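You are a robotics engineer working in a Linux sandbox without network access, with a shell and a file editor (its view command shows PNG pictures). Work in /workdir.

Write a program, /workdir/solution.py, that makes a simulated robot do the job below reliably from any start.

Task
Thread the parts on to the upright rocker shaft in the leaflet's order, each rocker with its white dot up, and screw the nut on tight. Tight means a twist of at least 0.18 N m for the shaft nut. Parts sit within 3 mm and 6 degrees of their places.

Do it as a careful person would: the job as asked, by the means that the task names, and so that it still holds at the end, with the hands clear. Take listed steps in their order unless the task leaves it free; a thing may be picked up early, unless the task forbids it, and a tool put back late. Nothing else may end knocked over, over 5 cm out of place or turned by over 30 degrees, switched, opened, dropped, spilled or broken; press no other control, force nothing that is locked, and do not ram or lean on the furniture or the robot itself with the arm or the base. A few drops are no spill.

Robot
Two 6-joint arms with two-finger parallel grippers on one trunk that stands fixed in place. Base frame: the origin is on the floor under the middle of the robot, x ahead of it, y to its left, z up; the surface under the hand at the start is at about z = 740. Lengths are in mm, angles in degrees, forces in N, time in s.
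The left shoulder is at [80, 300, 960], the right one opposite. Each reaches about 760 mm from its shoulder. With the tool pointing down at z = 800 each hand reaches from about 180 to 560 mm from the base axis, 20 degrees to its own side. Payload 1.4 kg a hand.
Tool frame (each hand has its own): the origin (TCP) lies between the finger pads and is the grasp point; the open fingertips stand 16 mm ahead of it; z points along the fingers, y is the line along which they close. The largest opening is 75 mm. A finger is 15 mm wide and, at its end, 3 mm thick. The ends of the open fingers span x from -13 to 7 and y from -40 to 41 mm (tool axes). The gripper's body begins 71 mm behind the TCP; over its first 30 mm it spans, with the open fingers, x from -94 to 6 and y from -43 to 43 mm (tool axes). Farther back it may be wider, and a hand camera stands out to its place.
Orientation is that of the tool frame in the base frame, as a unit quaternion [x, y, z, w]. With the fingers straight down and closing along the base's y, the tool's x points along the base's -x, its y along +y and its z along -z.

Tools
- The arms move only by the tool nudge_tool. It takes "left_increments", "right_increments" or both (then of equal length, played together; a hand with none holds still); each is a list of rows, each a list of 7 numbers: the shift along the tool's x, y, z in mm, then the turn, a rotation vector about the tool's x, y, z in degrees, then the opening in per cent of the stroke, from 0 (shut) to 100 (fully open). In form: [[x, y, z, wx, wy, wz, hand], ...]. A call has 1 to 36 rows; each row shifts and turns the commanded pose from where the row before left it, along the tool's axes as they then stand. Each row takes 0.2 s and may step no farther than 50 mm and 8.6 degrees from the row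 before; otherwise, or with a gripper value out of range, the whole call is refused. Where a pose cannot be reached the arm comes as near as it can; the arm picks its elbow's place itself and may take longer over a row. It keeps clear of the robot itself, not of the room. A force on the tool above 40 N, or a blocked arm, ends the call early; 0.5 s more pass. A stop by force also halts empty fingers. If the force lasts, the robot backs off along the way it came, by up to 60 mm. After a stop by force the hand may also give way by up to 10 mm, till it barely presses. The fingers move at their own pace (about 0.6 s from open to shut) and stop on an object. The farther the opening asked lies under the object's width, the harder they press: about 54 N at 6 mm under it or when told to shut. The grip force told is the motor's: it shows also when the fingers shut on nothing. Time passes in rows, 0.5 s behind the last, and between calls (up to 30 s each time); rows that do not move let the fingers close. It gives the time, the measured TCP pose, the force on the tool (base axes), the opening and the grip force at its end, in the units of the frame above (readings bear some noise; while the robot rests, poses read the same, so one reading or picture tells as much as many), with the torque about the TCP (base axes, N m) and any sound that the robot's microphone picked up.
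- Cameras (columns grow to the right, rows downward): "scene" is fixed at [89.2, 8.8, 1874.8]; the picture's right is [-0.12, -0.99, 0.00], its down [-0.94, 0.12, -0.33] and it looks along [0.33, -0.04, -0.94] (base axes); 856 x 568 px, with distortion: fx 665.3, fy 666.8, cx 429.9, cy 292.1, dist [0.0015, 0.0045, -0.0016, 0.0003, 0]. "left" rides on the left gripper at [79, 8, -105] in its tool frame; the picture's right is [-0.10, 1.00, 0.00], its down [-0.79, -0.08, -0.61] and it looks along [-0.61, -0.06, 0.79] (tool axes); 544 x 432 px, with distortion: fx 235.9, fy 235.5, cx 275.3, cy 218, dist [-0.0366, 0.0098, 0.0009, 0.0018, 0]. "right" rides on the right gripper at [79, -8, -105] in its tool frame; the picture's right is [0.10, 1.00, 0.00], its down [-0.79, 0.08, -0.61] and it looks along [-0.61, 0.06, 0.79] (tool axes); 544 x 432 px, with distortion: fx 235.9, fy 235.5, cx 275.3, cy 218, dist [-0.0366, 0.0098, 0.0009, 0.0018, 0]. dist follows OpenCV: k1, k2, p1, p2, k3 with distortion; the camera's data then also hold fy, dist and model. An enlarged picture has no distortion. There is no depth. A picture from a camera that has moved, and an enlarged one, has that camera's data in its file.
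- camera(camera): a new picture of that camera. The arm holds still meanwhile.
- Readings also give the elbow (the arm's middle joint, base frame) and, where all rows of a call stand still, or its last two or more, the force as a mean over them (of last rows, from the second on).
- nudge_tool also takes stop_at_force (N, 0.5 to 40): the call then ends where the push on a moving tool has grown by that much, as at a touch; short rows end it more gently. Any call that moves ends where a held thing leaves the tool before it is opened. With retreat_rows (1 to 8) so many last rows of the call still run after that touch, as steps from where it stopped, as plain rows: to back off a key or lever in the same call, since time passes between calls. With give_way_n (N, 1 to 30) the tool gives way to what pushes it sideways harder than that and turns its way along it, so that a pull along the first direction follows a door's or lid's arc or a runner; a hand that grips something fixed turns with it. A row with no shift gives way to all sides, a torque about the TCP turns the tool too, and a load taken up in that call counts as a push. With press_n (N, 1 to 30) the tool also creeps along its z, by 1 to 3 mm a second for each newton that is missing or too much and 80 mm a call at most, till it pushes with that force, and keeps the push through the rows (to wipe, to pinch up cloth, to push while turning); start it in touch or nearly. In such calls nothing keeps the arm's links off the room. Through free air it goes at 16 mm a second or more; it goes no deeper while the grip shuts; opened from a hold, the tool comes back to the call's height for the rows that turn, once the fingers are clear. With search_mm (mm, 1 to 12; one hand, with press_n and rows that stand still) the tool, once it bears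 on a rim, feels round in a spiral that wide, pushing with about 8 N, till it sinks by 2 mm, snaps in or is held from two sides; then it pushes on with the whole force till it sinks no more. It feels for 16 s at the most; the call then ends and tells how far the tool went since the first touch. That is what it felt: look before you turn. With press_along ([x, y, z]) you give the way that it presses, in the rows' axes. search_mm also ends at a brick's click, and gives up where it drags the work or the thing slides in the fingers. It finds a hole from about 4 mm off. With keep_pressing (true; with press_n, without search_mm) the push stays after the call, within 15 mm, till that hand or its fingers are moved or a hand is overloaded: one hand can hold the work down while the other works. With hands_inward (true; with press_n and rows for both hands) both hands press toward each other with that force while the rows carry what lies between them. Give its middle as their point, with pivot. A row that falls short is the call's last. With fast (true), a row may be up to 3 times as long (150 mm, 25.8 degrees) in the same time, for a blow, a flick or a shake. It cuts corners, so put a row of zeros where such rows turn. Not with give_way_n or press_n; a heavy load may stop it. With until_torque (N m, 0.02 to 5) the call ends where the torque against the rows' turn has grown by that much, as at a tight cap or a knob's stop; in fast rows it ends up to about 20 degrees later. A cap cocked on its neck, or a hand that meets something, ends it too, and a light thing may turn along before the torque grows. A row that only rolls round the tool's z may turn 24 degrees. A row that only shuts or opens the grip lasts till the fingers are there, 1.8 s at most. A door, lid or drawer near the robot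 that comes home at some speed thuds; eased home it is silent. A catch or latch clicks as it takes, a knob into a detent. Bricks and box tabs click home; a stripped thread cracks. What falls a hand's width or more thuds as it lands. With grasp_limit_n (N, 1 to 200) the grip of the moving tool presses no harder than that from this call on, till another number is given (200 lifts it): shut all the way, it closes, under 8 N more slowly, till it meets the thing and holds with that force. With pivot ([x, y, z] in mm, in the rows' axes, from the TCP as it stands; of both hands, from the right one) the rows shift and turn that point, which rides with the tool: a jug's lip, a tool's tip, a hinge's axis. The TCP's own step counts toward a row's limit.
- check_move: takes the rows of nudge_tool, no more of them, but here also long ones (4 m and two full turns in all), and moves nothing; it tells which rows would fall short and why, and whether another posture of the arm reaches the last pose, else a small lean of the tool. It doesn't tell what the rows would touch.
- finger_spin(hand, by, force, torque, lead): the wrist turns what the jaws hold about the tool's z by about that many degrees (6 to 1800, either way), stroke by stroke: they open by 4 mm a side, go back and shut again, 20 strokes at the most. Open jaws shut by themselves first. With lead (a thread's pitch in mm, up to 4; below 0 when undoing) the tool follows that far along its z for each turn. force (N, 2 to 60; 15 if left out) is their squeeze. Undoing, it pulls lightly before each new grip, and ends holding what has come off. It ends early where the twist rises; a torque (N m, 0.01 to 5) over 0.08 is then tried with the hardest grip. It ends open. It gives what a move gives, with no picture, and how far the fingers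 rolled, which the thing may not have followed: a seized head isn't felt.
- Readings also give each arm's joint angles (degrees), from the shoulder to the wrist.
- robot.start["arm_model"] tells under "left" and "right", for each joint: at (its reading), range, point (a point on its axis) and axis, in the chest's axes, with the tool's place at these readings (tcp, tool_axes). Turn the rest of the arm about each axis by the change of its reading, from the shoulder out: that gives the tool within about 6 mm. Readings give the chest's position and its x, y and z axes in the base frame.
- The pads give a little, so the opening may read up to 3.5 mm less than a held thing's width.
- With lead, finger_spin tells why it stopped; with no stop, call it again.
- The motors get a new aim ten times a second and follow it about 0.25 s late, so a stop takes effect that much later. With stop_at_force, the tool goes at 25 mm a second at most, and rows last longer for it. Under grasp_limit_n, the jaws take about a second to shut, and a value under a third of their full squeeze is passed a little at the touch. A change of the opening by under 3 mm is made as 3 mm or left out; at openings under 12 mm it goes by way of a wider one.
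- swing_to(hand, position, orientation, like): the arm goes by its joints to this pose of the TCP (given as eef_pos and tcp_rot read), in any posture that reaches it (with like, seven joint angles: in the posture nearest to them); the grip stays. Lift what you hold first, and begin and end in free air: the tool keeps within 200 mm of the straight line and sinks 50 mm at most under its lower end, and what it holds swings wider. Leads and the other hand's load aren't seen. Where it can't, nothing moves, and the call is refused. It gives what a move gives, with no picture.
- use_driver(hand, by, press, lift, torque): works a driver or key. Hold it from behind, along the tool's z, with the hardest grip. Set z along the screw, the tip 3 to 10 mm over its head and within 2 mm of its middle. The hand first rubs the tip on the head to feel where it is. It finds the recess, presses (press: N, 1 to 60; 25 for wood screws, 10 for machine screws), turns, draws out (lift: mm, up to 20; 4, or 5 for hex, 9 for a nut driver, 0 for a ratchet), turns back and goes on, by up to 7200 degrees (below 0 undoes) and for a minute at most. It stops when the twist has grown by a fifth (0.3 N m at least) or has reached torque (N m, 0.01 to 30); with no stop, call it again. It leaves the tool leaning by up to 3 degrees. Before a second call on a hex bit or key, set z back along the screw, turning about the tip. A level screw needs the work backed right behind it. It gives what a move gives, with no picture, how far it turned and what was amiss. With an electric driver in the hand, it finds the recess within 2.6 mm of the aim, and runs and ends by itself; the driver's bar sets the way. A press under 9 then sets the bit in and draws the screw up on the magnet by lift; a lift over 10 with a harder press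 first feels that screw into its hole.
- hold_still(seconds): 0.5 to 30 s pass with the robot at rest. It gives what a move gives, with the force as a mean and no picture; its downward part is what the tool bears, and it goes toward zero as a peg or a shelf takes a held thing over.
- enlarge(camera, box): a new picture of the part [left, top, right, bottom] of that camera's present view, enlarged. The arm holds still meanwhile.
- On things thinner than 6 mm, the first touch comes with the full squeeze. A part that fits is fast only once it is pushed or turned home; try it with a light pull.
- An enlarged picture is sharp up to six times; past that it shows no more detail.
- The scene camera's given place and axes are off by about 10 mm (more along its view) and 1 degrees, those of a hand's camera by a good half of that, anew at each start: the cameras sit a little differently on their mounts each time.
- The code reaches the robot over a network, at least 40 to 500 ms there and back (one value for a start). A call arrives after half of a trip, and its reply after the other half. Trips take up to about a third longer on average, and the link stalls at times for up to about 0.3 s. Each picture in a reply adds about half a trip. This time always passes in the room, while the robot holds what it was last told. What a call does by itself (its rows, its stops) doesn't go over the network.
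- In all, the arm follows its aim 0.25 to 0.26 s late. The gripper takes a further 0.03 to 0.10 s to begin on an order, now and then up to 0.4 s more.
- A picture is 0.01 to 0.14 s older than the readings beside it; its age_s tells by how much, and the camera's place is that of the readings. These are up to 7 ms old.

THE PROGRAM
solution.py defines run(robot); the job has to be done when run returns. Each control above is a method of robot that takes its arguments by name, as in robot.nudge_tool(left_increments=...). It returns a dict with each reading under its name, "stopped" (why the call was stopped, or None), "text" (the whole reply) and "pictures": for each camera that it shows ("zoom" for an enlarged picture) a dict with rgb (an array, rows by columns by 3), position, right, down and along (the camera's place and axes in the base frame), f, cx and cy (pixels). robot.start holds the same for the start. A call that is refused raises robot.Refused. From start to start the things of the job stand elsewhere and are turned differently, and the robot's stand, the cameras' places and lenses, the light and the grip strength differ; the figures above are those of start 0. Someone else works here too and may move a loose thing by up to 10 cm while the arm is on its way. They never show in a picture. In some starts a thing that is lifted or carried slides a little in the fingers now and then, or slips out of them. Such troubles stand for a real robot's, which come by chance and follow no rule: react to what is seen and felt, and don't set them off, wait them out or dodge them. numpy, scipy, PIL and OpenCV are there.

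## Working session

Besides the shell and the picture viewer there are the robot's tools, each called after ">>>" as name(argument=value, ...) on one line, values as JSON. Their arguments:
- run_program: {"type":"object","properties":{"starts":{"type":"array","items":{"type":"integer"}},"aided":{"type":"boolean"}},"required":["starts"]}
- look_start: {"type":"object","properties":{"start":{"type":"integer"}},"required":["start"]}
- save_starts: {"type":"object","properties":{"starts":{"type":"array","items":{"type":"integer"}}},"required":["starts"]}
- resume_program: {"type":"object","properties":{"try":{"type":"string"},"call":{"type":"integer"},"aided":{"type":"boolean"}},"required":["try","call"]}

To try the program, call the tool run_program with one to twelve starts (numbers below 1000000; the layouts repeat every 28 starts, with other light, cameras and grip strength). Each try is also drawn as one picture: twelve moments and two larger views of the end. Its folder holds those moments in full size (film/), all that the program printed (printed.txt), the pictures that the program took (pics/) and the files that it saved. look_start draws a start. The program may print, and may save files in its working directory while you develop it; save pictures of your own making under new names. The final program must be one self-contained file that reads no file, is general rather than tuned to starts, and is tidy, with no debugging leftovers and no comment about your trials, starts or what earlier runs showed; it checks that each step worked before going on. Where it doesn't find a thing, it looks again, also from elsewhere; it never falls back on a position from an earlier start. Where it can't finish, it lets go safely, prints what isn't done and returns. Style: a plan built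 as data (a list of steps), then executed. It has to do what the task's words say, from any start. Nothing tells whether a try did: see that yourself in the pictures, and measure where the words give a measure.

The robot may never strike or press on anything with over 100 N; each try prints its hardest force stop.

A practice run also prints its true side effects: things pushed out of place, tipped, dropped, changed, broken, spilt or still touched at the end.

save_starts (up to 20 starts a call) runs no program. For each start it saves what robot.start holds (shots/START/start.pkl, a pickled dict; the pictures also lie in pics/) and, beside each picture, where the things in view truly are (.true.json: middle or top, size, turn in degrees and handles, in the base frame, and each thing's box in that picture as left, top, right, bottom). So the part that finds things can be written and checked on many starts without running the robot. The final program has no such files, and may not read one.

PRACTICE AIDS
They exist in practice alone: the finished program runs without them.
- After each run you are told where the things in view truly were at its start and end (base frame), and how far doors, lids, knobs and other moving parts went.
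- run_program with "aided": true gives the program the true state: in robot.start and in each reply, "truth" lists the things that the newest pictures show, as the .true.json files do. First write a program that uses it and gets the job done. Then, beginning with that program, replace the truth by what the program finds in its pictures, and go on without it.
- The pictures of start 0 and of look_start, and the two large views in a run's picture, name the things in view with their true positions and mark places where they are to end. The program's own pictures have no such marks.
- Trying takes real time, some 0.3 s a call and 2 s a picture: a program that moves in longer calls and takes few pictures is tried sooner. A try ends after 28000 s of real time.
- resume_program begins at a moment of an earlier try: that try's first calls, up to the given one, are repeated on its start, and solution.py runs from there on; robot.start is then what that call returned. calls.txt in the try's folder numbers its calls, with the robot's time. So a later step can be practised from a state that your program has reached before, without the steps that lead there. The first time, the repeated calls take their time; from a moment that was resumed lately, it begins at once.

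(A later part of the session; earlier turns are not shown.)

>>> run_program(starts=[1040,1051,1052,1053,1054,1055,1056,1057,1058,1059,1060,1061])

```text
start 1040: the program ran to its end; ended at 1305 s after 651 calls; force stops 0; side effects: none; picture: runs/090_start1040/film.png
truly, at the start (base frame, mm): inlet rocker middle [490.0, 239.0, 747.0], turned -82.0 degrees; shaft pedestal middle [535.0, 42.0, 749.0], turned 102.0 degrees; exhaust rocker middle [273.0, 112.0, 747.0], turned 20.0 degrees; spacer spring middle [563.0, 239.0, 750.0], turned 23.0 degrees; inlet rocker middle [458.0, 72.0, 747.0], turned -92.0 degrees; shaft pedestal middle [426.0, -29.0, 749.0], turned -101.0 degrees; exhaust rocker middle [474.0, -189.0, 747.0], turned 76.0 degrees; spacer spring middle [229.0, 314.0, 750.0], turned -19.0 degrees; inlet rocker middle [544.0, 109.0, 747.0], turned -170.0 degrees; shaft pedestal middle [330.0, 223.0, 749.0], turned -57.0 degrees; exhaust rocker middle [571.0, -174.0, 747.0], turned 127.0 degrees; end collar middle [336.0, -10.0, 744.0], turned 96.0 degrees; shaft nut middle [275.0, -58.0, 747.0], turned 142.0 degrees; new nozzle middle [435.0, -280.0, 767.0], turned 90.0 degrees; new spacer middle [345.0, -280.0, 746.0], turned 90.0 degrees; rusty spacer middle [535.0, -280.0, 746.0], turned 90.0 degrees
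truly, at the end (base frame, mm): inlet rocker middle [406.0, 88.0, 777.0], turned -89.0 degrees; shaft pedestal middle [396.0, 89.0, 925.0], turned -89.0 degrees; exhaust rocker middle [406.0, 85.0, 875.0], turned -88.0 degrees; spacer spring middle [405.0, 89.0, 826.0], turned -17.0 degrees; inlet rocker middle [406.0, 87.0, 843.0], turned -89.0 degrees; shaft pedestal middle [396.0, 90.0, 793.0], turned -89.0 degrees; exhaust rocker middle [406.0, 86.0, 941.0], turned -89.0 degrees; inlet rocker middle [406.0, 88.0, 909.0], turned -89.0 degrees; shaft pedestal middle [396.0, 90.0, 859.0], turned -90.0 degrees; exhaust rocker middle [406.0, 86.0, 809.0], turned -90.0 degrees; end collar middle [405.0, 90.0, 952.0], turned 73.0 degrees; shaft nut middle [405.0, 90.0, 963.0], turned 170.0 degrees; new spacer middle [345.0, -280.0, 746.0], turned 90.0 degrees; right spares cupboard door middle [479.0, 738.0, 920.0], turned to 0.0 degrees (shut 0.0, open 105.0); scrap tray middle [405.0, -700.0, 755.0], turned -90.0 degrees
truly, parts that move: right spares cupboard door turns from 0 (shut) to 105 (open) degrees: 0 at the start, 0 to 0 on the way, 0 at the end

start 1051: the program ran to its end; ended at 2057 s after 875 calls; force stops 0; side effects: none; picture: runs/090_start1051/film.png
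truly, at the start (base frame, mm): inlet rocker middle [336.0, 3.0, 747.0], turned 55.0 degrees; shaft pedestal middle [634.0, -95.0, 749.0], turned 14.0 degrees; exhaust rocker middle [534.0, -205.0, 747.0], turned 103.0 degrees; spacer spring middle [596.0, 63.0, 750.0], turned 142.0 degrees; inlet rocker middle [352.0, 112.0, 747.0], turned -141.0 degrees; shaft pedestal middle [473.0, -13.0, 749.0], turned -144.0 degrees; exhaust rocker middle [353.0, -93.0, 747.0], turned 84.0 degrees; spacer spring middle [350.0, -309.0, 750.0], turned 75.0 degrees; inlet rocker middle [443.0, 119.0, 747.0], turned 67.0 degrees; shaft pedestal middle [531.0, 68.0, 749.0], turned 14.0 degrees; exhaust rocker middle [431.0, -335.0, 747.0], turned 29.0 degrees; end collar middle [598.0, -11.0, 744.0], turned 48.0 degrees; shaft nut middle [517.0, -333.0, 747.0], turned -73.0 degrees; new spacer middle [395.0, -480.0, 746.0], turned 90.0 degrees; new nozzle middle [485.0, -480.0, 767.0], turned 90.0 degrees; rusty spacer middle [585.0, -480.0, 746.0], turned 90.0 degrees
truly, at the end (base frame, mm): inlet rocker middle [456.0, -112.0, 889.0], turned -88.0 degrees; shaft pedestal middle [446.0, -110.0, 905.0], turned -88.0 degrees; exhaust rocker middle [456.0, -115.0, 809.0], turned -88.0 degrees; spacer spring middle [714.0, -168.0, 750.0], turned 153.0 degrees; inlet rocker middle [455.0, -112.0, 777.0], turned -88.0 degrees; shaft pedestal middle [446.0, -110.0, 793.0], turned -90.0 degrees; exhaust rocker middle [456.0, -114.0, 921.0], turned -88.0 degrees; spacer spring middle [455.0, -110.0, 826.0], turned 42.0 degrees; inlet rocker middle [456.0, -113.0, 843.0], turned -88.0 degrees; shaft pedestal middle [446.0, -110.0, 859.0], turned -87.0 degrees; exhaust rocker middle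 [456.0, -115.0, 875.0], turned -87.0 degrees; end collar middle [455.0, -110.0, 932.0], turned 70.0 degrees; shaft nut middle [455.0, -110.0, 963.0], turned -4.0 degrees; new spacer middle [395.0, -480.0, 746.0], turned 90.0 degrees; right spares cupboard door middle [529.0, 538.0, 920.0], turned to 0.0 degrees (shut 0.0, open 105.0)
truly, parts that move: right spares cupboard door turns from 0 (shut) to 105 (open) degrees: 0 at the start, 0 to 0 on the way, 0 at the end
thread on a pedestal: the pedestal lies otherwise than it did
thread on a pedestal: the pedestal lies otherwise than it did
thread on a red exhaust rocker: the shaft is not to be made out
thread on a collar: the shaft is not to be made out
thread on a collar: the shaft is not to be made out
start the nut on its thread: the shaft is not to be made out

start 1052: the program ran to its end; ended at 1523 s after 686 calls; force stops 0; side effects: none; picture: runs/090_start1052/film.png
truly, at the start (base frame, mm): inlet rocker middle [336.0, 135.0, 747.0], turned -127.0 degrees; shaft pedestal middle [621.0, 261.0, 749.0], turned 135.0 degrees; exhaust rocker middle [524.0, -193.0, 747.0], turned -78.0 degrees; spacer spring middle [311.0, -90.0, 750.0], turned 113.0 degrees; inlet rocker middle [419.0, 244.0, 747.0], turned 76.0 degrees; shaft pedestal middle [301.0, 28.0, 749.0], turned 89.0 degrees; exhaust rocker middle [393.0, -87.0, 747.0], turned 46.0 degrees; spacer spring middle [530.0, -12.0, 750.0], turned 16.0 degrees; inlet rocker middle [242.0, -44.0, 747.0], turned -86.0 degrees; shaft pedestal middle [531.0, 257.0, 749.0], turned 64.0 degrees; exhaust rocker middle [483.0, 151.0, 747.0], turned -91.0 degrees; end collar middle [251.0, 214.0, 744.0], turned -56.0 degrees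; shaft nut middle [577.0, -22.0, 747.0], turned 86.0 degrees; new nozzle middle [435.0, -330.0, 767.0], turned 90.0 degrees; new spacer middle [345.0, -330.0, 746.0], turned 90.0 degrees; rusty spacer middle [535.0, -330.0, 746.0], turned 90.0 degrees
truly, at the end (base frame, mm): inlet rocker middle [406.0, 38.0, 843.0], turned -89.0 degrees; shaft pedestal middle [396.0, 40.0, 925.0], turned -89.0 degrees; exhaust rocker middle [406.0, 36.0, 941.0], turned -89.0 degrees; spacer spring middle [405.0, 40.0, 892.0], turned 129.0 degrees; inlet rocker middle [405.0, 37.0, 909.0], turned -89.0 degrees; shaft pedestal middle [396.0, 40.0, 793.0], turned -90.0 degrees; exhaust rocker middle [406.0, 35.0, 875.0], turned -88.0 degrees; spacer spring middle [405.0, 40.0, 826.0], turned 0.0 degrees; inlet rocker middle [406.0, 37.0, 777.0], turned -90.0 degrees; shaft pedestal middle [396.0, 40.0, 859.0], turned -89.0 degrees; exhaust rocker middle [406.0, 36.0, 809.0], turned -89.0 degrees; end collar middle [406.0, 40.0, 952.0], turned -128.0 degrees; shaft nut middle [405.0, 40.0, 963.0], turned 103.0 degrees; new spacer middle [345.0, -330.0, 746.0], turned 90.0 degrees; right spares cupboard door middle [479.0, 688.0, 920.0], turned to 0.0 degrees (shut 0.0, open 105.0); scrap tray middle [405.0, -750.0, 755.0], turned -90.0 degrees
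truly, parts that move: right spares cupboard door turns from 0 (shut) to 105 (open) degrees: 0 at the start, 0 to 0 on the way, 0 at the end
thread on a pedestal: the right hand was stopped: stopped in row 7 (right hand): the held thing left the tool; the commanded pose is now the measured one
thread on a pedestal: the pedestal is not where it lay

start 1053: the program ran to its end; ended at 1447 s after 613 calls; force stops 0; side effects: none; picture: runs/090_start1053/film.png
truly, at the start (base frame, mm): inlet rocker middle [455.0, 123.0, 747.0], turned 158.0 degrees; shaft pedestal middle [312.0, 127.0, 749.0], turned -177.0 degrees; exhaust rocker middle [362.0, -245.0, 747.0], turned -97.0 degrees; spacer spring middle [670.0, 67.0, 750.0], turned -64.0 degrees; inlet rocker middle [345.0, 57.0, 747.0], turned -25.0 degrees; shaft pedestal middle [525.0, 40.0, 749.0], turned -73.0 degrees; exhaust rocker middle [443.0, -267.0, 747.0], turned 143.0 degrees; spacer spring middle [308.0, -134.0, 750.0], turned 151.0 degrees; inlet rocker middle [534.0, -186.0, 747.0], turned 6.0 degrees; shaft pedestal middle [292.0, -19.0, 749.0], turned 84.0 degrees; exhaust rocker middle [371.0, -412.0, 747.0], turned 166.0 degrees; end collar middle [565.0, -115.0, 744.0], turned 131.0 degrees; shaft nut middle [652.0, -231.0, 747.0], turned 106.0 degrees; new spacer middle [395.0, -480.0, 746.0], turned 90.0 degrees; new nozzle middle [485.0, -480.0, 767.0], turned 90.0 degrees; right spares cupboard door middle [529.0, 538.0, 920.0], turned to 0.0 degrees (shut 0.0, open 105.0)
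truly, at the end (base frame, mm): inlet rocker middle [456.0, -112.0, 843.0], turned -91.0 degrees; shaft pedestal middle [446.0, -110.0, 859.0], turned -91.0 degrees; exhaust rocker middle [456.0, -114.0, 941.0], turned -91.0 degrees; spacer spring middle [455.0, -111.0, 892.0], turned -124.0 degrees; inlet rocker middle [456.0, -112.0, 777.0], turned -89.0 degrees; shaft pedestal middle [446.0, -110.0, 793.0], turned -90.0 degrees; exhaust rocker middle [456.0, -114.0, 875.0], turned -91.0 degrees; spacer spring middle [455.0, -110.0, 826.0], turned 98.0 degrees; inlet rocker middle [456.0, -112.0, 909.0], turned -90.0 degrees; shaft pedestal middle [446.0, -110.0, 925.0], turned -91.0 degrees; exhaust rocker middle [456.0, -114.0, 809.0], turned -89.0 degrees; end collar middle [455.0, -110.0, 951.0], turned 51.0 degrees; shaft nut middle [455.0, -110.0, 962.0], turned 102.0 degrees; new spacer middle [395.0, -480.0, 746.0], turned 90.0 degrees; right spares cupboard door middle [529.0, 538.0, 920.0], turned to 0.0 degrees (shut 0.0, open 105.0)
truly, parts that move: right spares cupboard door turns from 0 (shut) to 105 (open) degrees: 0 at the start, 0 to 0 on the way, 0 at the end

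start 1054: the program ran to its end; ended at 1517 s after 697 calls; force stops 0; side effects: none; picture: runs/090_start1054/film.png
truly, at the start (base frame, mm): inlet rocker middle [265.0, -15.0, 747.0], turned -73.0 degrees; shaft pedestal middle [333.0, 36.0, 749.0], turned -95.0 degrees; exhaust rocker middle [451.0, -147.0, 747.0], turned 10.0 degrees; spacer spring middle [347.0, 261.0, 750.0], turned 173.0 degrees; inlet rocker middle [376.0, -72.0, 747.0], turned -163.0 degrees; shaft pedestal middle [503.0, -235.0, 749.0], turned 106.0 degrees; exhaust rocker middle [351.0, -162.0, 747.0], turned 158.0 degrees; spacer spring middle [277.0, -154.0, 750.0], turned 79.0 degrees; inlet rocker middle [435.0, 156.0, 747.0], turned 129.0 degrees; shaft pedestal middle [576.0, 131.0, 749.0], turned -62.0 degrees; exhaust rocker middle [511.0, -66.0, 747.0], turned 6.0 degrees; end collar middle [341.0, 131.0, 744.0], turned -27.0 degrees; shaft nut middle [296.0, -322.0, 747.0], turned 54.0 degrees; new nozzle middle [435.0, -330.0, 767.0], turned 90.0 degrees; new spacer middle [345.0, -330.0, 746.0], turned 90.0 degrees; rusty spacer middle [535.0, -330.0, 746.0], turned 90.0 degrees
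truly, at the end (base frame, mm): inlet rocker middle [406.0, 38.0, 843.0], turned -88.0 degrees; shaft pedestal middle [395.0, 40.0, 793.0], turned -89.0 degrees; exhaust rocker middle [406.0, 36.0, 941.0], turned -88.0 degrees; spacer spring middle [405.0, 39.0, 892.0], turned 126.0 degrees; inlet rocker middle [405.0, 38.0, 777.0], turned -89.0 degrees; shaft pedestal middle [396.0, 40.0, 925.0], turned -89.0 degrees; exhaust rocker middle [406.0, 36.0, 809.0], turned -88.0 degrees; inlet rocker middle [405.0, 38.0, 909.0], turned -88.0 degrees; shaft pedestal middle [396.0, 40.0, 859.0], turned -89.0 degrees; exhaust rocker middle [406.0, 36.0, 875.0], turned -88.0 degrees; end collar middle [405.0, 40.0, 952.0], turned -64.0 degrees; shaft nut middle [405.0, 40.0, 963.0], turned -15.0 degrees; new spacer middle [345.0, -330.0, 746.0], turned 90.0 degrees; right spares cupboard door middle [479.0, 688.0, 920.0], turned to 0.0 degrees (shut 0.0, open 105.0)
truly, parts that move: right spares cupboard door turns from 0 (shut) to 105 (open) degrees: 0 at the start, 0 to 0 on the way, 0 at the end
thread on a blue inlet rocker: the blue inlet rocker is not where it lay
thread on a blue inlet rocker: the left hand was stopped: stopped in row 5 (left hand): the held thing left the tool; the commanded pose is now the measured one

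start 1055: the program ran to its end; ended at 1352 s after 632 calls; force stops 0; side effects: none; picture: runs/090_start1055/film.png
truly, at the start (base frame, mm): inlet rocker middle [333.0, 215.0, 747.0], turned 111.0 degrees; shaft pedestal middle [507.0, -42.0, 749.0], turned 167.0 degrees; exhaust rocker middle [277.0, -132.0, 747.0], turned 20.0 degrees; spacer spring middle [515.0, 239.0, 750.0], turned -112.0 degrees; inlet rocker middle [275.0, 40.0, 747.0], turned 163.0 degrees; shaft pedestal middle [334.0, -44.0, 749.0], turned 29.0 degrees; exhaust rocker middle [488.0, -176.0, 747.0], turned -8.0 degrees; spacer spring middle [445.0, -71.0, 750.0], turned 63.0 degrees; inlet rocker middle [576.0, 76.0, 747.0], turned -153.0 degrees; shaft pedestal middle [597.0, 237.0, 749.0], turned -110.0 degrees; exhaust rocker middle [373.0, -264.0, 747.0], turned -84.0 degrees; end collar middle [513.0, 150.0, 744.0], turned -167.0 degrees; shaft nut middle [349.0, 112.0, 747.0], turned 23.0 degrees; new nozzle middle [435.0, -330.0, 767.0], turned 90.0 degrees; new spacer middle [345.0, -330.0, 746.0], turned 90.0 degrees; rusty spacer middle [535.0, -330.0, 746.0], turned 90.0 degrees
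truly, at the end (base frame, mm): inlet rocker middle [406.0, 38.0, 843.0], turned -89.0 degrees; shaft pedestal middle [396.0, 40.0, 925.0], turned -91.0 degrees; exhaust rocker middle [406.0, 36.0, 941.0], turned -91.0 degrees; spacer spring middle [405.0, 40.0, 826.0], turned 173.0 degrees; inlet rocker middle [405.0, 37.0, 909.0], turned -90.0 degrees; shaft pedestal middle [396.0, 40.0, 859.0], turned -89.0 degrees; exhaust rocker middle [406.0, 36.0, 875.0], turned -90.0 degrees; spacer spring middle [405.0, 40.0, 892.0], turned 52.0 degrees; inlet rocker middle [406.0, 38.0, 777.0], turned -89.0 degrees; shaft pedestal middle [396.0, 40.0, 793.0], turned -90.0 degrees; exhaust rocker middle [406.0, 35.0, 809.0], turned -88.0 degrees; end collar middle [405.0, 40.0, 952.0], turned 125.0 degrees; shaft nut middle [405.0, 40.0, 963.0], turned 0.0 degrees; new spacer middle [345.0, -330.0, 746.0], turned 90.0 degrees; right spares cupboard door middle [479.0, 688.0, 920.0], turned to 0.0 degrees (shut 0.0, open 105.0)
truly, parts that move: right spares cupboard door turns from 0 (shut) to 105 (open) degrees: 0 at the start, 0 to 0 on the way, 0 at the end

start 1056: the program ran to its end; ended at 1419 s after 692 calls; force stops 0; side effects: none; picture: runs/090_start1056/film.png
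truly, at the start (base frame, mm): inlet rocker middle [587.0, 188.0, 747.0], turned 167.0 degrees; shaft pedestal middle [279.0, 219.0, 749.0], turned 83.0 degrees; exhaust rocker middle [348.0, -124.0, 747.0], turned -4.0 degrees; spacer spring middle [509.0, 222.0, 750.0], turned -155.0 degrees; inlet rocker middle [302.0, 75.0, 747.0], turned -175.0 degrees; shaft pedestal middle [569.0, 58.0, 749.0], turned 137.0 degrees; exhaust rocker middle [317.0, 4.0, 747.0], turned 89.0 degrees; spacer spring middle [235.0, -127.0, 750.0], turned 90.0 degrees; inlet rocker middle [470.0, 134.0, 747.0], turned 76.0 degrees; shaft pedestal middle [496.0, -40.0, 749.0], turned -19.0 degrees; exhaust rocker middle [520.0, -123.0, 747.0], turned -19.0 degrees; end collar middle [276.0, -220.0, 744.0], turned 152.0 degrees; shaft nut middle [380.0, 127.0, 747.0], turned 63.0 degrees; new nozzle middle [435.0, -330.0, 767.0], turned 90.0 degrees; new spacer middle [345.0, -330.0, 746.0], turned 90.0 degrees; rusty spacer middle [535.0, -330.0, 746.0], turned 90.0 degrees
truly, at the end (base frame, mm): inlet rocker middle [405.0, 38.0, 909.0], turned -89.0 degrees; shaft pedestal middle [396.0, 39.0, 859.0], turned -89.0 degrees; exhaust rocker middle [406.0, 36.0, 809.0], turned -89.0 degrees; spacer spring middle [405.0, 40.0, 826.0], turned 140.0 degrees; inlet rocker middle [405.0, 37.0, 777.0], turned -89.0 degrees; shaft pedestal middle [396.0, 40.0, 925.0], turned -90.0 degrees; exhaust rocker middle [406.0, 36.0, 941.0], turned -90.0 degrees; spacer spring middle [405.0, 41.0, 892.0], turned 25.0 degrees; inlet rocker middle [405.0, 37.0, 843.0], turned -90.0 degrees; shaft pedestal middle [395.0, 40.0, 793.0], turned -89.0 degrees; exhaust rocker middle [406.0, 36.0,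 875.0], turned -90.0 degrees; end collar middle [405.0, 40.0, 951.0], turned 137.0 degrees; shaft nut middle [405.0, 40.0, 962.0], turned 45.0 degrees; new spacer middle [345.0, -330.0, 746.0], turned 90.0 degrees; right spares cupboard door middle [479.0, 688.0, 920.0], turned to 0.0 degrees (shut 0.0, open 105.0)
truly, parts that move: right spares cupboard door turns from 0 (shut) to 105 (open) degrees: 0 at the start, 0 to 0 on the way, 0 at the end

start 1057: the program ran to its end; ended at 1550 s after 668 calls; force stops 0; side effects: none; picture: runs/090_start1057/film.png
truly, at the start (base frame, mm): inlet rocker middle [280.0, -168.0, 747.0], turned 158.0 degrees; shaft pedestal middle [276.0, 186.0, 749.0], turned 129.0 degrees; exhaust rocker middle [523.0, -23.0, 747.0], turned 136.0 degrees; spacer spring middle [308.0, 23.0, 750.0], turned 31.0 degrees; inlet rocker middle [437.0, 257.0, 747.0], turned -144.0 degrees; shaft pedestal middle [586.0, -179.0, 749.0], turned -103.0 degrees; exhaust rocker middle [378.0, -72.0, 747.0], turned -22.0 degrees; spacer spring middle [522.0, -201.0, 750.0], turned -28.0 degrees; inlet rocker middle [446.0, 160.0, 747.0], turned -84.0 degrees; shaft pedestal middle [544.0, 239.0, 749.0], turned 44.0 degrees; exhaust rocker middle [546.0, 58.0, 747.0], turned -177.0 degrees; end collar middle [320.0, 82.0, 744.0], turned -105.0 degrees; shaft nut middle [479.0, -113.0, 747.0], turned 102.0 degrees; new nozzle middle [435.0, -330.0, 767.0], turned 90.0 degrees; new spacer middle [345.0, -330.0, 746.0], turned 90.0 degrees; rusty spacer middle [535.0, -330.0, 746.0], turned 90.0 degrees
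truly, at the end (base frame, mm): inlet rocker middle [405.0, 38.0, 909.0], turned -89.0 degrees; shaft pedestal middle [396.0, 40.0, 925.0], turned -91.0 degrees; exhaust rocker middle [405.0, 36.0, 875.0], turned -90.0 degrees; spacer spring middle [405.0, 40.0, 826.0], turned 7.0 degrees; inlet rocker middle [406.0, 38.0, 843.0], turned -91.0 degrees; shaft pedestal middle [396.0, 40.0, 793.0], turned -89.0 degrees; exhaust rocker middle [406.0, 36.0, 809.0], turned -89.0 degrees; spacer spring middle [406.0, 40.0, 892.0], turned -6.0 degrees; inlet rocker middle [406.0, 38.0, 777.0], turned -90.0 degrees; shaft pedestal middle [396.0, 40.0, 859.0], turned -89.0 degrees; exhaust rocker middle [405.0, 36.0, 941.0], turned -90.0 degrees; end collar middle [405.0, 40.0, 952.0], turned -143.0 degrees; shaft nut middle [405.0, 40.0, 963.0], turned 127.0 degrees; new spacer middle [345.0, -330.0, 746.0], turned 90.0 degrees; right spares cupboard door middle [479.0, 688.0, 920.0], turned to 0.0 degrees (shut 0.0, open 105.0)
truly, parts that move: right spares cupboard door turns from 0 (shut) to 105 (open) degrees: 0 at the start, 0 to 0 on the way, 0 at the end
thread on a pedestal: the pedestal is not where it lay

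start 1058: the program ran to its end; ended at 1690 s after 713 calls; force stops 0; side effects: none; picture: runs/090_start1058/film.png
truly, at the start (base frame, mm): inlet rocker middle [316.0, 208.0, 747.0], turned -113.0 degrees; shaft pedestal middle [460.0, -28.0, 749.0], turned -56.0 degrees; exhaust rocker middle [385.0, -122.0, 747.0], turned -13.0 degrees; spacer spring middle [566.0, 16.0, 750.0], turned -109.0 degrees; inlet rocker middle [551.0, 83.0, 747.0], turned -141.0 degrees; shaft pedestal middle [313.0, -51.0, 749.0], turned 127.0 degrees; exhaust rocker middle [486.0, -180.0, 747.0], turned -158.0 degrees; spacer spring middle [408.0, 153.0, 750.0], turned 137.0 degrees; inlet rocker middle [302.0, 112.0, 747.0], turned -143.0 degrees; shaft pedestal middle [452.0, 216.0, 749.0], turned -111.0 degrees; exhaust rocker middle [563.0, -101.0, 747.0], turned 152.0 degrees; end collar middle [370.0, -217.0, 744.0], turned -160.0 degrees; shaft nut middle [266.0, 44.0, 747.0], turned -162.0 degrees; new nozzle middle [435.0, -330.0, 767.0], turned 90.0 degrees; new spacer middle [345.0, -330.0, 746.0], turned 90.0 degrees; rusty spacer middle [535.0, -330.0, 746.0], turned 90.0 degrees
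truly, at the end (base frame, mm): inlet rocker middle [406.0, 38.0, 777.0], turned -90.0 degrees; shaft pedestal middle [396.0, 40.0, 925.0], turned -89.0 degrees; exhaust rocker middle [406.0, 35.0, 809.0], turned -89.0 degrees; spacer spring middle [405.0, 40.0, 892.0], turned -144.0 degrees; inlet rocker middle [406.0, 38.0, 909.0], turned -89.0 degrees; shaft pedestal middle [396.0, 40.0, 859.0], turned -89.0 degrees; exhaust rocker middle [406.0, 36.0, 875.0], turned -90.0 degrees; spacer spring middle [405.0, 40.0, 826.0], turned 97.0 degrees; inlet rocker middle [406.0, 38.0, 843.0], turned -88.0 degrees; shaft pedestal middle [396.0, 40.0, 793.0], turned -90.0 degrees; exhaust rocker middle [406.0, 36.0, 941.0], turned -89.0 degrees; end collar middle [405.0, 40.0, 952.0], turned -170.0 degrees; shaft nut middle [405.0, 40.0, 963.0], turned 179.0 degrees; new spacer middle [345.0, -330.0, 746.0], turned 90.0 degrees; right spares cupboard door middle [479.0, 688.0, 920.0], turned to 0.0 degrees (shut 0.0, open 105.0); scrap tray middle [405.0, -750.0, 755.0], turned -90.0 degrees
truly, parts that move: right spares cupboard door turns from 0 (shut) to 105 (open) degrees: 0 at the start, 0 to 0 on the way, 0 at the end
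thread on a red exhaust rocker: the right hand was stopped: stopped in row 7 (right hand): the held thing left the tool; the commanded pose is now the measured one
thread on a blue inlet rocker: the right hand was stopped: stopped in row 7 (right hand): the held thing left the tool; the commanded pose is now the measured one
start the nut on its thread: the left hand was stopped: stopped in row 7 (left hand): the held thing left the tool; the commanded pose is now the measured one

start 1059: the program ran to its end; ended at 1599 s after 681 calls; force stops 0; side effects: none; picture: runs/090_start1059/film.png
truly, at the start (base frame, mm): inlet rocker middle [606.0, -245.0, 747.0], turned 95.0 degrees; shaft pedestal middle [452.0, -129.0, 749.0], turned -173.0 degrees; exhaust rocker middle [399.0, -235.0, 747.0], turned 30.0 degrees; spacer spring middle [686.0, -309.0, 750.0], turned 41.0 degrees; inlet rocker middle [333.0, -420.0, 747.0], turned 125.0 degrees; shaft pedestal middle [383.0, -583.0, 749.0], turned 11.0 degrees; exhaust rocker middle [240.0, -320.0, 747.0], turned 174.0 degrees; spacer spring middle [439.0, -430.0, 750.0], turned -47.0 degrees; inlet rocker middle [592.0, -360.0, 747.0], turned -115.0 degrees; shaft pedestal middle [410.0, -486.0, 749.0], turned -33.0 degrees; exhaust rocker middle [250.0, -533.0, 747.0], turned 148.0 degrees; end collar middle [271.0, -206.0, 744.0], turned -177.0 degrees; shaft nut middle [291.0, -474.0, 747.0], turned -56.0 degrees; new nozzle middle [145.0, -612.0, 767.0], turned 45.0 degrees; rusty spacer middle [216.0, -682.0, 746.0], turned 45.0 degrees; sooty nozzle middle [166.0, -746.0, 767.0], turned 45.0 degrees
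truly, at the end (base frame, mm): inlet rocker middle [384.0, -330.0, 909.0], turned -134.0 degrees; shaft pedestal middle [379.0, -322.0, 859.0], turned -135.0 degrees; exhaust rocker middle [383.0, -333.0, 941.0], turned -135.0 degrees; spacer spring middle [385.0, -329.0, 892.0], turned -10.0 degrees; inlet rocker middle [384.0, -331.0, 777.0], turned -134.0 degrees; shaft pedestal middle [379.0, -322.0, 925.0], turned -135.0 degrees; exhaust rocker middle [383.0, -332.0, 809.0], turned -135.0 degrees; spacer spring middle [386.0, -329.0, 826.0], turned -74.0 degrees; inlet rocker middle [385.0, -331.0, 843.0], turned -134.0 degrees; shaft pedestal middle [379.0, -323.0, 793.0], turned -134.0 degrees; exhaust rocker middle [383.0, -332.0, 875.0], turned -134.0 degrees; end collar middle [385.0, -329.0, 951.0], turned 42.0 degrees; shaft nut middle [385.0, -329.0, 962.0], turned -22.0 degrees; new spacer middle [81.0, -548.0, 746.0], turned 45.0 degrees; new nozzle middle [145.0, -612.0, 767.0], turned 45.0 degrees; rusty spacer middle [216.0, -682.0, 746.0], turned 45.0 degrees
truly, parts that move: right spares cupboard door turns from 0 (shut) to 105 (open) degrees: 0 at the start, 0 to 0 on the way, 0 at the end
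thread on a red exhaust rocker: the right hand was stopped: stopped in row 7 (right hand): the held thing left the tool; the commanded pose is now the measured one
thread on a red exhaust rocker: the right hand was stopped: stopped in row 5 (right hand): the held thing left the tool; the commanded pose is now the measured one

start 1060: the program ran to its end; ended at 1236 s after 598 calls; force stops 0; side effects: none; picture: runs/090_start1060/film.png
truly, at the start (base frame, mm): inlet rocker middle [397.0, -35.0, 747.0], turned -132.0 degrees; shaft pedestal middle [274.0, 48.0, 749.0], turned 139.0 degrees; exhaust rocker middle [571.0, -54.0, 747.0], turned -77.0 degrees; spacer spring middle [259.0, -61.0, 750.0], turned 70.0 degrees; inlet rocker middle [517.0, 59.0, 747.0], turned -62.0 degrees; shaft pedestal middle [434.0, -113.0, 749.0], turned -95.0 degrees; exhaust rocker middle [451.0, -205.0, 747.0], turned -65.0 degrees; spacer spring middle [267.0, -17.0, 750.0], turned 148.0 degrees; inlet rocker middle [489.0, 264.0, 747.0], turned 29.0 degrees; shaft pedestal middle [524.0, 174.0, 749.0], turned 131.0 degrees; exhaust rocker middle [420.0, 227.0, 747.0], turned -87.0 degrees; end collar middle [384.0, 307.0, 744.0], turned -104.0 degrees; shaft nut middle [329.0, -159.0, 747.0], turned -67.0 degrees; new nozzle middle [435.0, -280.0, 767.0], turned 90.0 degrees; new spacer middle [345.0, -280.0, 746.0], turned 90.0 degrees; rusty spacer middle [535.0, -280.0, 746.0], turned 90.0 degrees
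truly, at the end (base frame, mm): inlet rocker middle [405.0, 88.0, 909.0], turned -90.0 degrees; shaft pedestal middle [396.0, 90.0, 859.0], turned -90.0 degrees; exhaust rocker middle [406.0, 85.0, 875.0], turned -89.0 degrees; spacer spring middle [405.0, 90.0, 892.0], turned 71.0 degrees; inlet rocker middle [406.0, 88.0, 843.0], turned -89.0 degrees; shaft pedestal middle [396.0, 90.0, 793.0], turned -89.0 degrees; exhaust rocker middle [406.0, 86.0, 941.0], turned -89.0 degrees; spacer spring middle [405.0, 90.0, 826.0], turned 146.0 degrees; inlet rocker middle [405.0, 88.0, 777.0], turned -90.0 degrees; shaft pedestal middle [396.0, 90.0, 925.0], turned -90.0 degrees; exhaust rocker middle [406.0, 86.0, 809.0], turned -90.0 degrees; end collar middle [405.0, 90.0, 951.0], turned 175.0 degrees; shaft nut middle [405.0, 90.0, 962.0], turned -76.0 degrees; new spacer middle [345.0, -280.0, 746.0], turned 90.0 degrees; scrap tray middle [405.0, -700.0, 755.0], turned -90.0 degrees; right spares cupboard door middle [479.0, 738.0, 920.0], turned to 0.0 degrees (shut 0.0, open 105.0)
truly, parts that move: right spares cupboard door turns from 0 (shut) to 105 (open) degrees: 0 at the start, 0 to 0 on the way, 0 at the end
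thread on a red exhaust rocker: the left hand was stopped: stopped in row 5 (left hand): the held thing left the tool; the commanded pose is now the measured one

start 1061: the program ran to its end; ended at 1245 s after 613 calls; force stops 0; side effects: none; picture: runs/090_start1061/film.png
truly, at the start (base frame, mm): inlet rocker middle [239.0, -186.0, 747.0], turned 79.0 degrees; shaft pedestal middle [254.0, 118.0, 749.0], turned 173.0 degrees; exhaust rocker middle [384.0, -236.0, 747.0], turned -177.0 degrees; spacer spring middle [460.0, -21.0, 750.0], turned -88.0 degrees; inlet rocker middle [294.0, -62.0, 747.0], turned 99.0 degrees; shaft pedestal middle [586.0, -123.0, 749.0], turned -25.0 degrees; exhaust rocker middle [298.0, -445.0, 747.0], turned 87.0 degrees; spacer spring middle [545.0, -28.0, 750.0], turned 41.0 degrees; inlet rocker middle [490.0, -150.0, 747.0], turned 73.0 degrees; shaft pedestal middle [387.0, -1.0, 749.0], turned -27.0 degrees; exhaust rocker middle [513.0, 98.0, 747.0], turned -165.0 degrees; end collar middle [451.0, -294.0, 744.0], turned -30.0 degrees; shaft nut middle [505.0, -327.0, 747.0], turned -150.0 degrees; new nozzle middle [435.0, -480.0, 767.0], turned 90.0 degrees; new spacer middle [345.0, -480.0, 746.0], turned 90.0 degrees; rusty spacer middle [535.0, -480.0, 746.0], turned 90.0 degrees
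truly, at the end (base frame, mm): inlet rocker middle [406.0, -112.0, 909.0], turned -89.0 degrees; shaft pedestal middle [396.0, -110.0, 925.0], turned -90.0 degrees; exhaust rocker middle [406.0, -114.0, 809.0], turned -89.0 degrees; spacer spring middle [405.0, -110.0, 826.0], turned -123.0 degrees; inlet rocker middle [406.0, -112.0, 843.0], turned -89.0 degrees; shaft pedestal middle [396.0, -110.0, 859.0], turned -90.0 degrees; exhaust rocker middle [406.0, -114.0, 941.0], turned -90.0 degrees; spacer spring middle [405.0, -110.0, 892.0], turned 24.0 degrees; inlet rocker middle [405.0, -113.0, 777.0], turned -89.0 degrees; shaft pedestal middle [396.0, -110.0, 793.0], turned -89.0 degrees; exhaust rocker middle [406.0, -114.0, 875.0], turned -89.0 degrees; end collar middle [405.0, -110.0, 951.0], turned -54.0 degrees; shaft nut middle [405.0, -110.0, 962.0], turned -165.0 degrees; new spacer middle [345.0, -480.0, 746.0], turned 90.0 degrees; right spares cupboard door middle [479.0, 538.0, 920.0], turned to 0.0 degrees (shut 0.0, open 105.0); new nozzle middle [435.0, -480.0, 767.0], turned 90.0 degrees
truly, parts that move: right spares cupboard door turns from 0 (shut) to 105 (open) degrees: 0 at the start, 0 to 0 on the way, 0 at the end
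```

```bash
cd /workdir && ls && wc -l src/*.py solution.py && ls runs | tail -20
```

```text
C2.pkl
W.pkl
__pycache__
base0.py
body.pkl
build.sh
dbg.py
dbg2.py
dev.py
dots.pkl
dots.py
ed.py
exp.py
exp_back.py
exp_drop.py
exp_edge.py
exp_flip.py
exp_foot.py
exp_head.py
exp_jam.py
exp_nut.py
exp_nut2.py
exp_one.py
exp_pile.py
exp_spr.py
exp_thread.py
exp_tight.py
exp_trace.py
foot.pkl
fr.pkl
id1.pkl
id2.pkl
kin0.py
kin_12.pkl
kin_14.pkl
kin_2.pkl
kinres.pkl
lg.sh
lib0.py
meas.py
meas2.py
mk.py
mont.py
o1.txt
o2.txt
o24.txt
p1.py
p2.py
p3.py
pics
r_new.pkl
r_old.pkl
resume.sh
routes.pkl
runs
shots
solution.py
src
src_v1
src_v10
src_v11
src_v12
src_v2
src_v3
src_v4
src_v5
src_v6
src_v7
src_v8
src_v9
st1.py
st2.py
start0
t1.py
t10.py
t100.py
t101.py
t102.py
t103.py
t104.py
t105.py
t106.py
t107.py
t108.py
t109.py
t11.py
t110.py
t111.py
t112.py
t113.py
t12.py
t13.py
t14.py
t15.py
t16.py
t17.py
t18.py
t19.py
t2.py
t20.py
t21.py
t22.py
t23.py
t24.py
t25.py
t26.py
t27.py
t3.py
t30.py
t31.py
t4.py
t40.py
t41.py
t42.py
t43.py
t44.py
t45.py
t46.py
t5.py
t50.py
t51.py
t52.py
t53.py
t6.py
t60.py
t61.py
t62.py
t63.py
t64.py
t65.py
t66.py
t67.py
t7.py
t70.py
t71.py
t72.py
t73.py
t74.py
t75.py
t76.py
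t77.py
t78.py
t79.py
t8.py
t80.py
t81.py
t82.py
t83.py
t84.py
t85.py
t86.py
t87.py
t9.py
t90.py
t91.py
t92.py
t93.py
t94.py
t95.py
t96.py
t97.py
t98.py
t99.py
tune.py
view
wr.sh
    92 src/a_geom.py
   160 src/b_shapes.py
   180 src/c_fit.py
    67 src/d_reach.py
   147 src/e_room.py
   309 src/f_arm.py
    98 src/g_chart.py
   152 src/h_kinds.py
   185 src/i_bench.py
   254 src/j_plan.py
   533 src/k_job.py
  2177 solution.py
  4354 total
087_start1045
087_start1046
087_start1047
087_start1048
087_start1049
087_start1050
088_start1040
089_start1040
090_start1040
090_start1051
090_start1052
090_start1053
090_start1054
090_start1055
090_start1056
090_start1057
090_start1058
090_start1059
090_start1060
090_start1061
```

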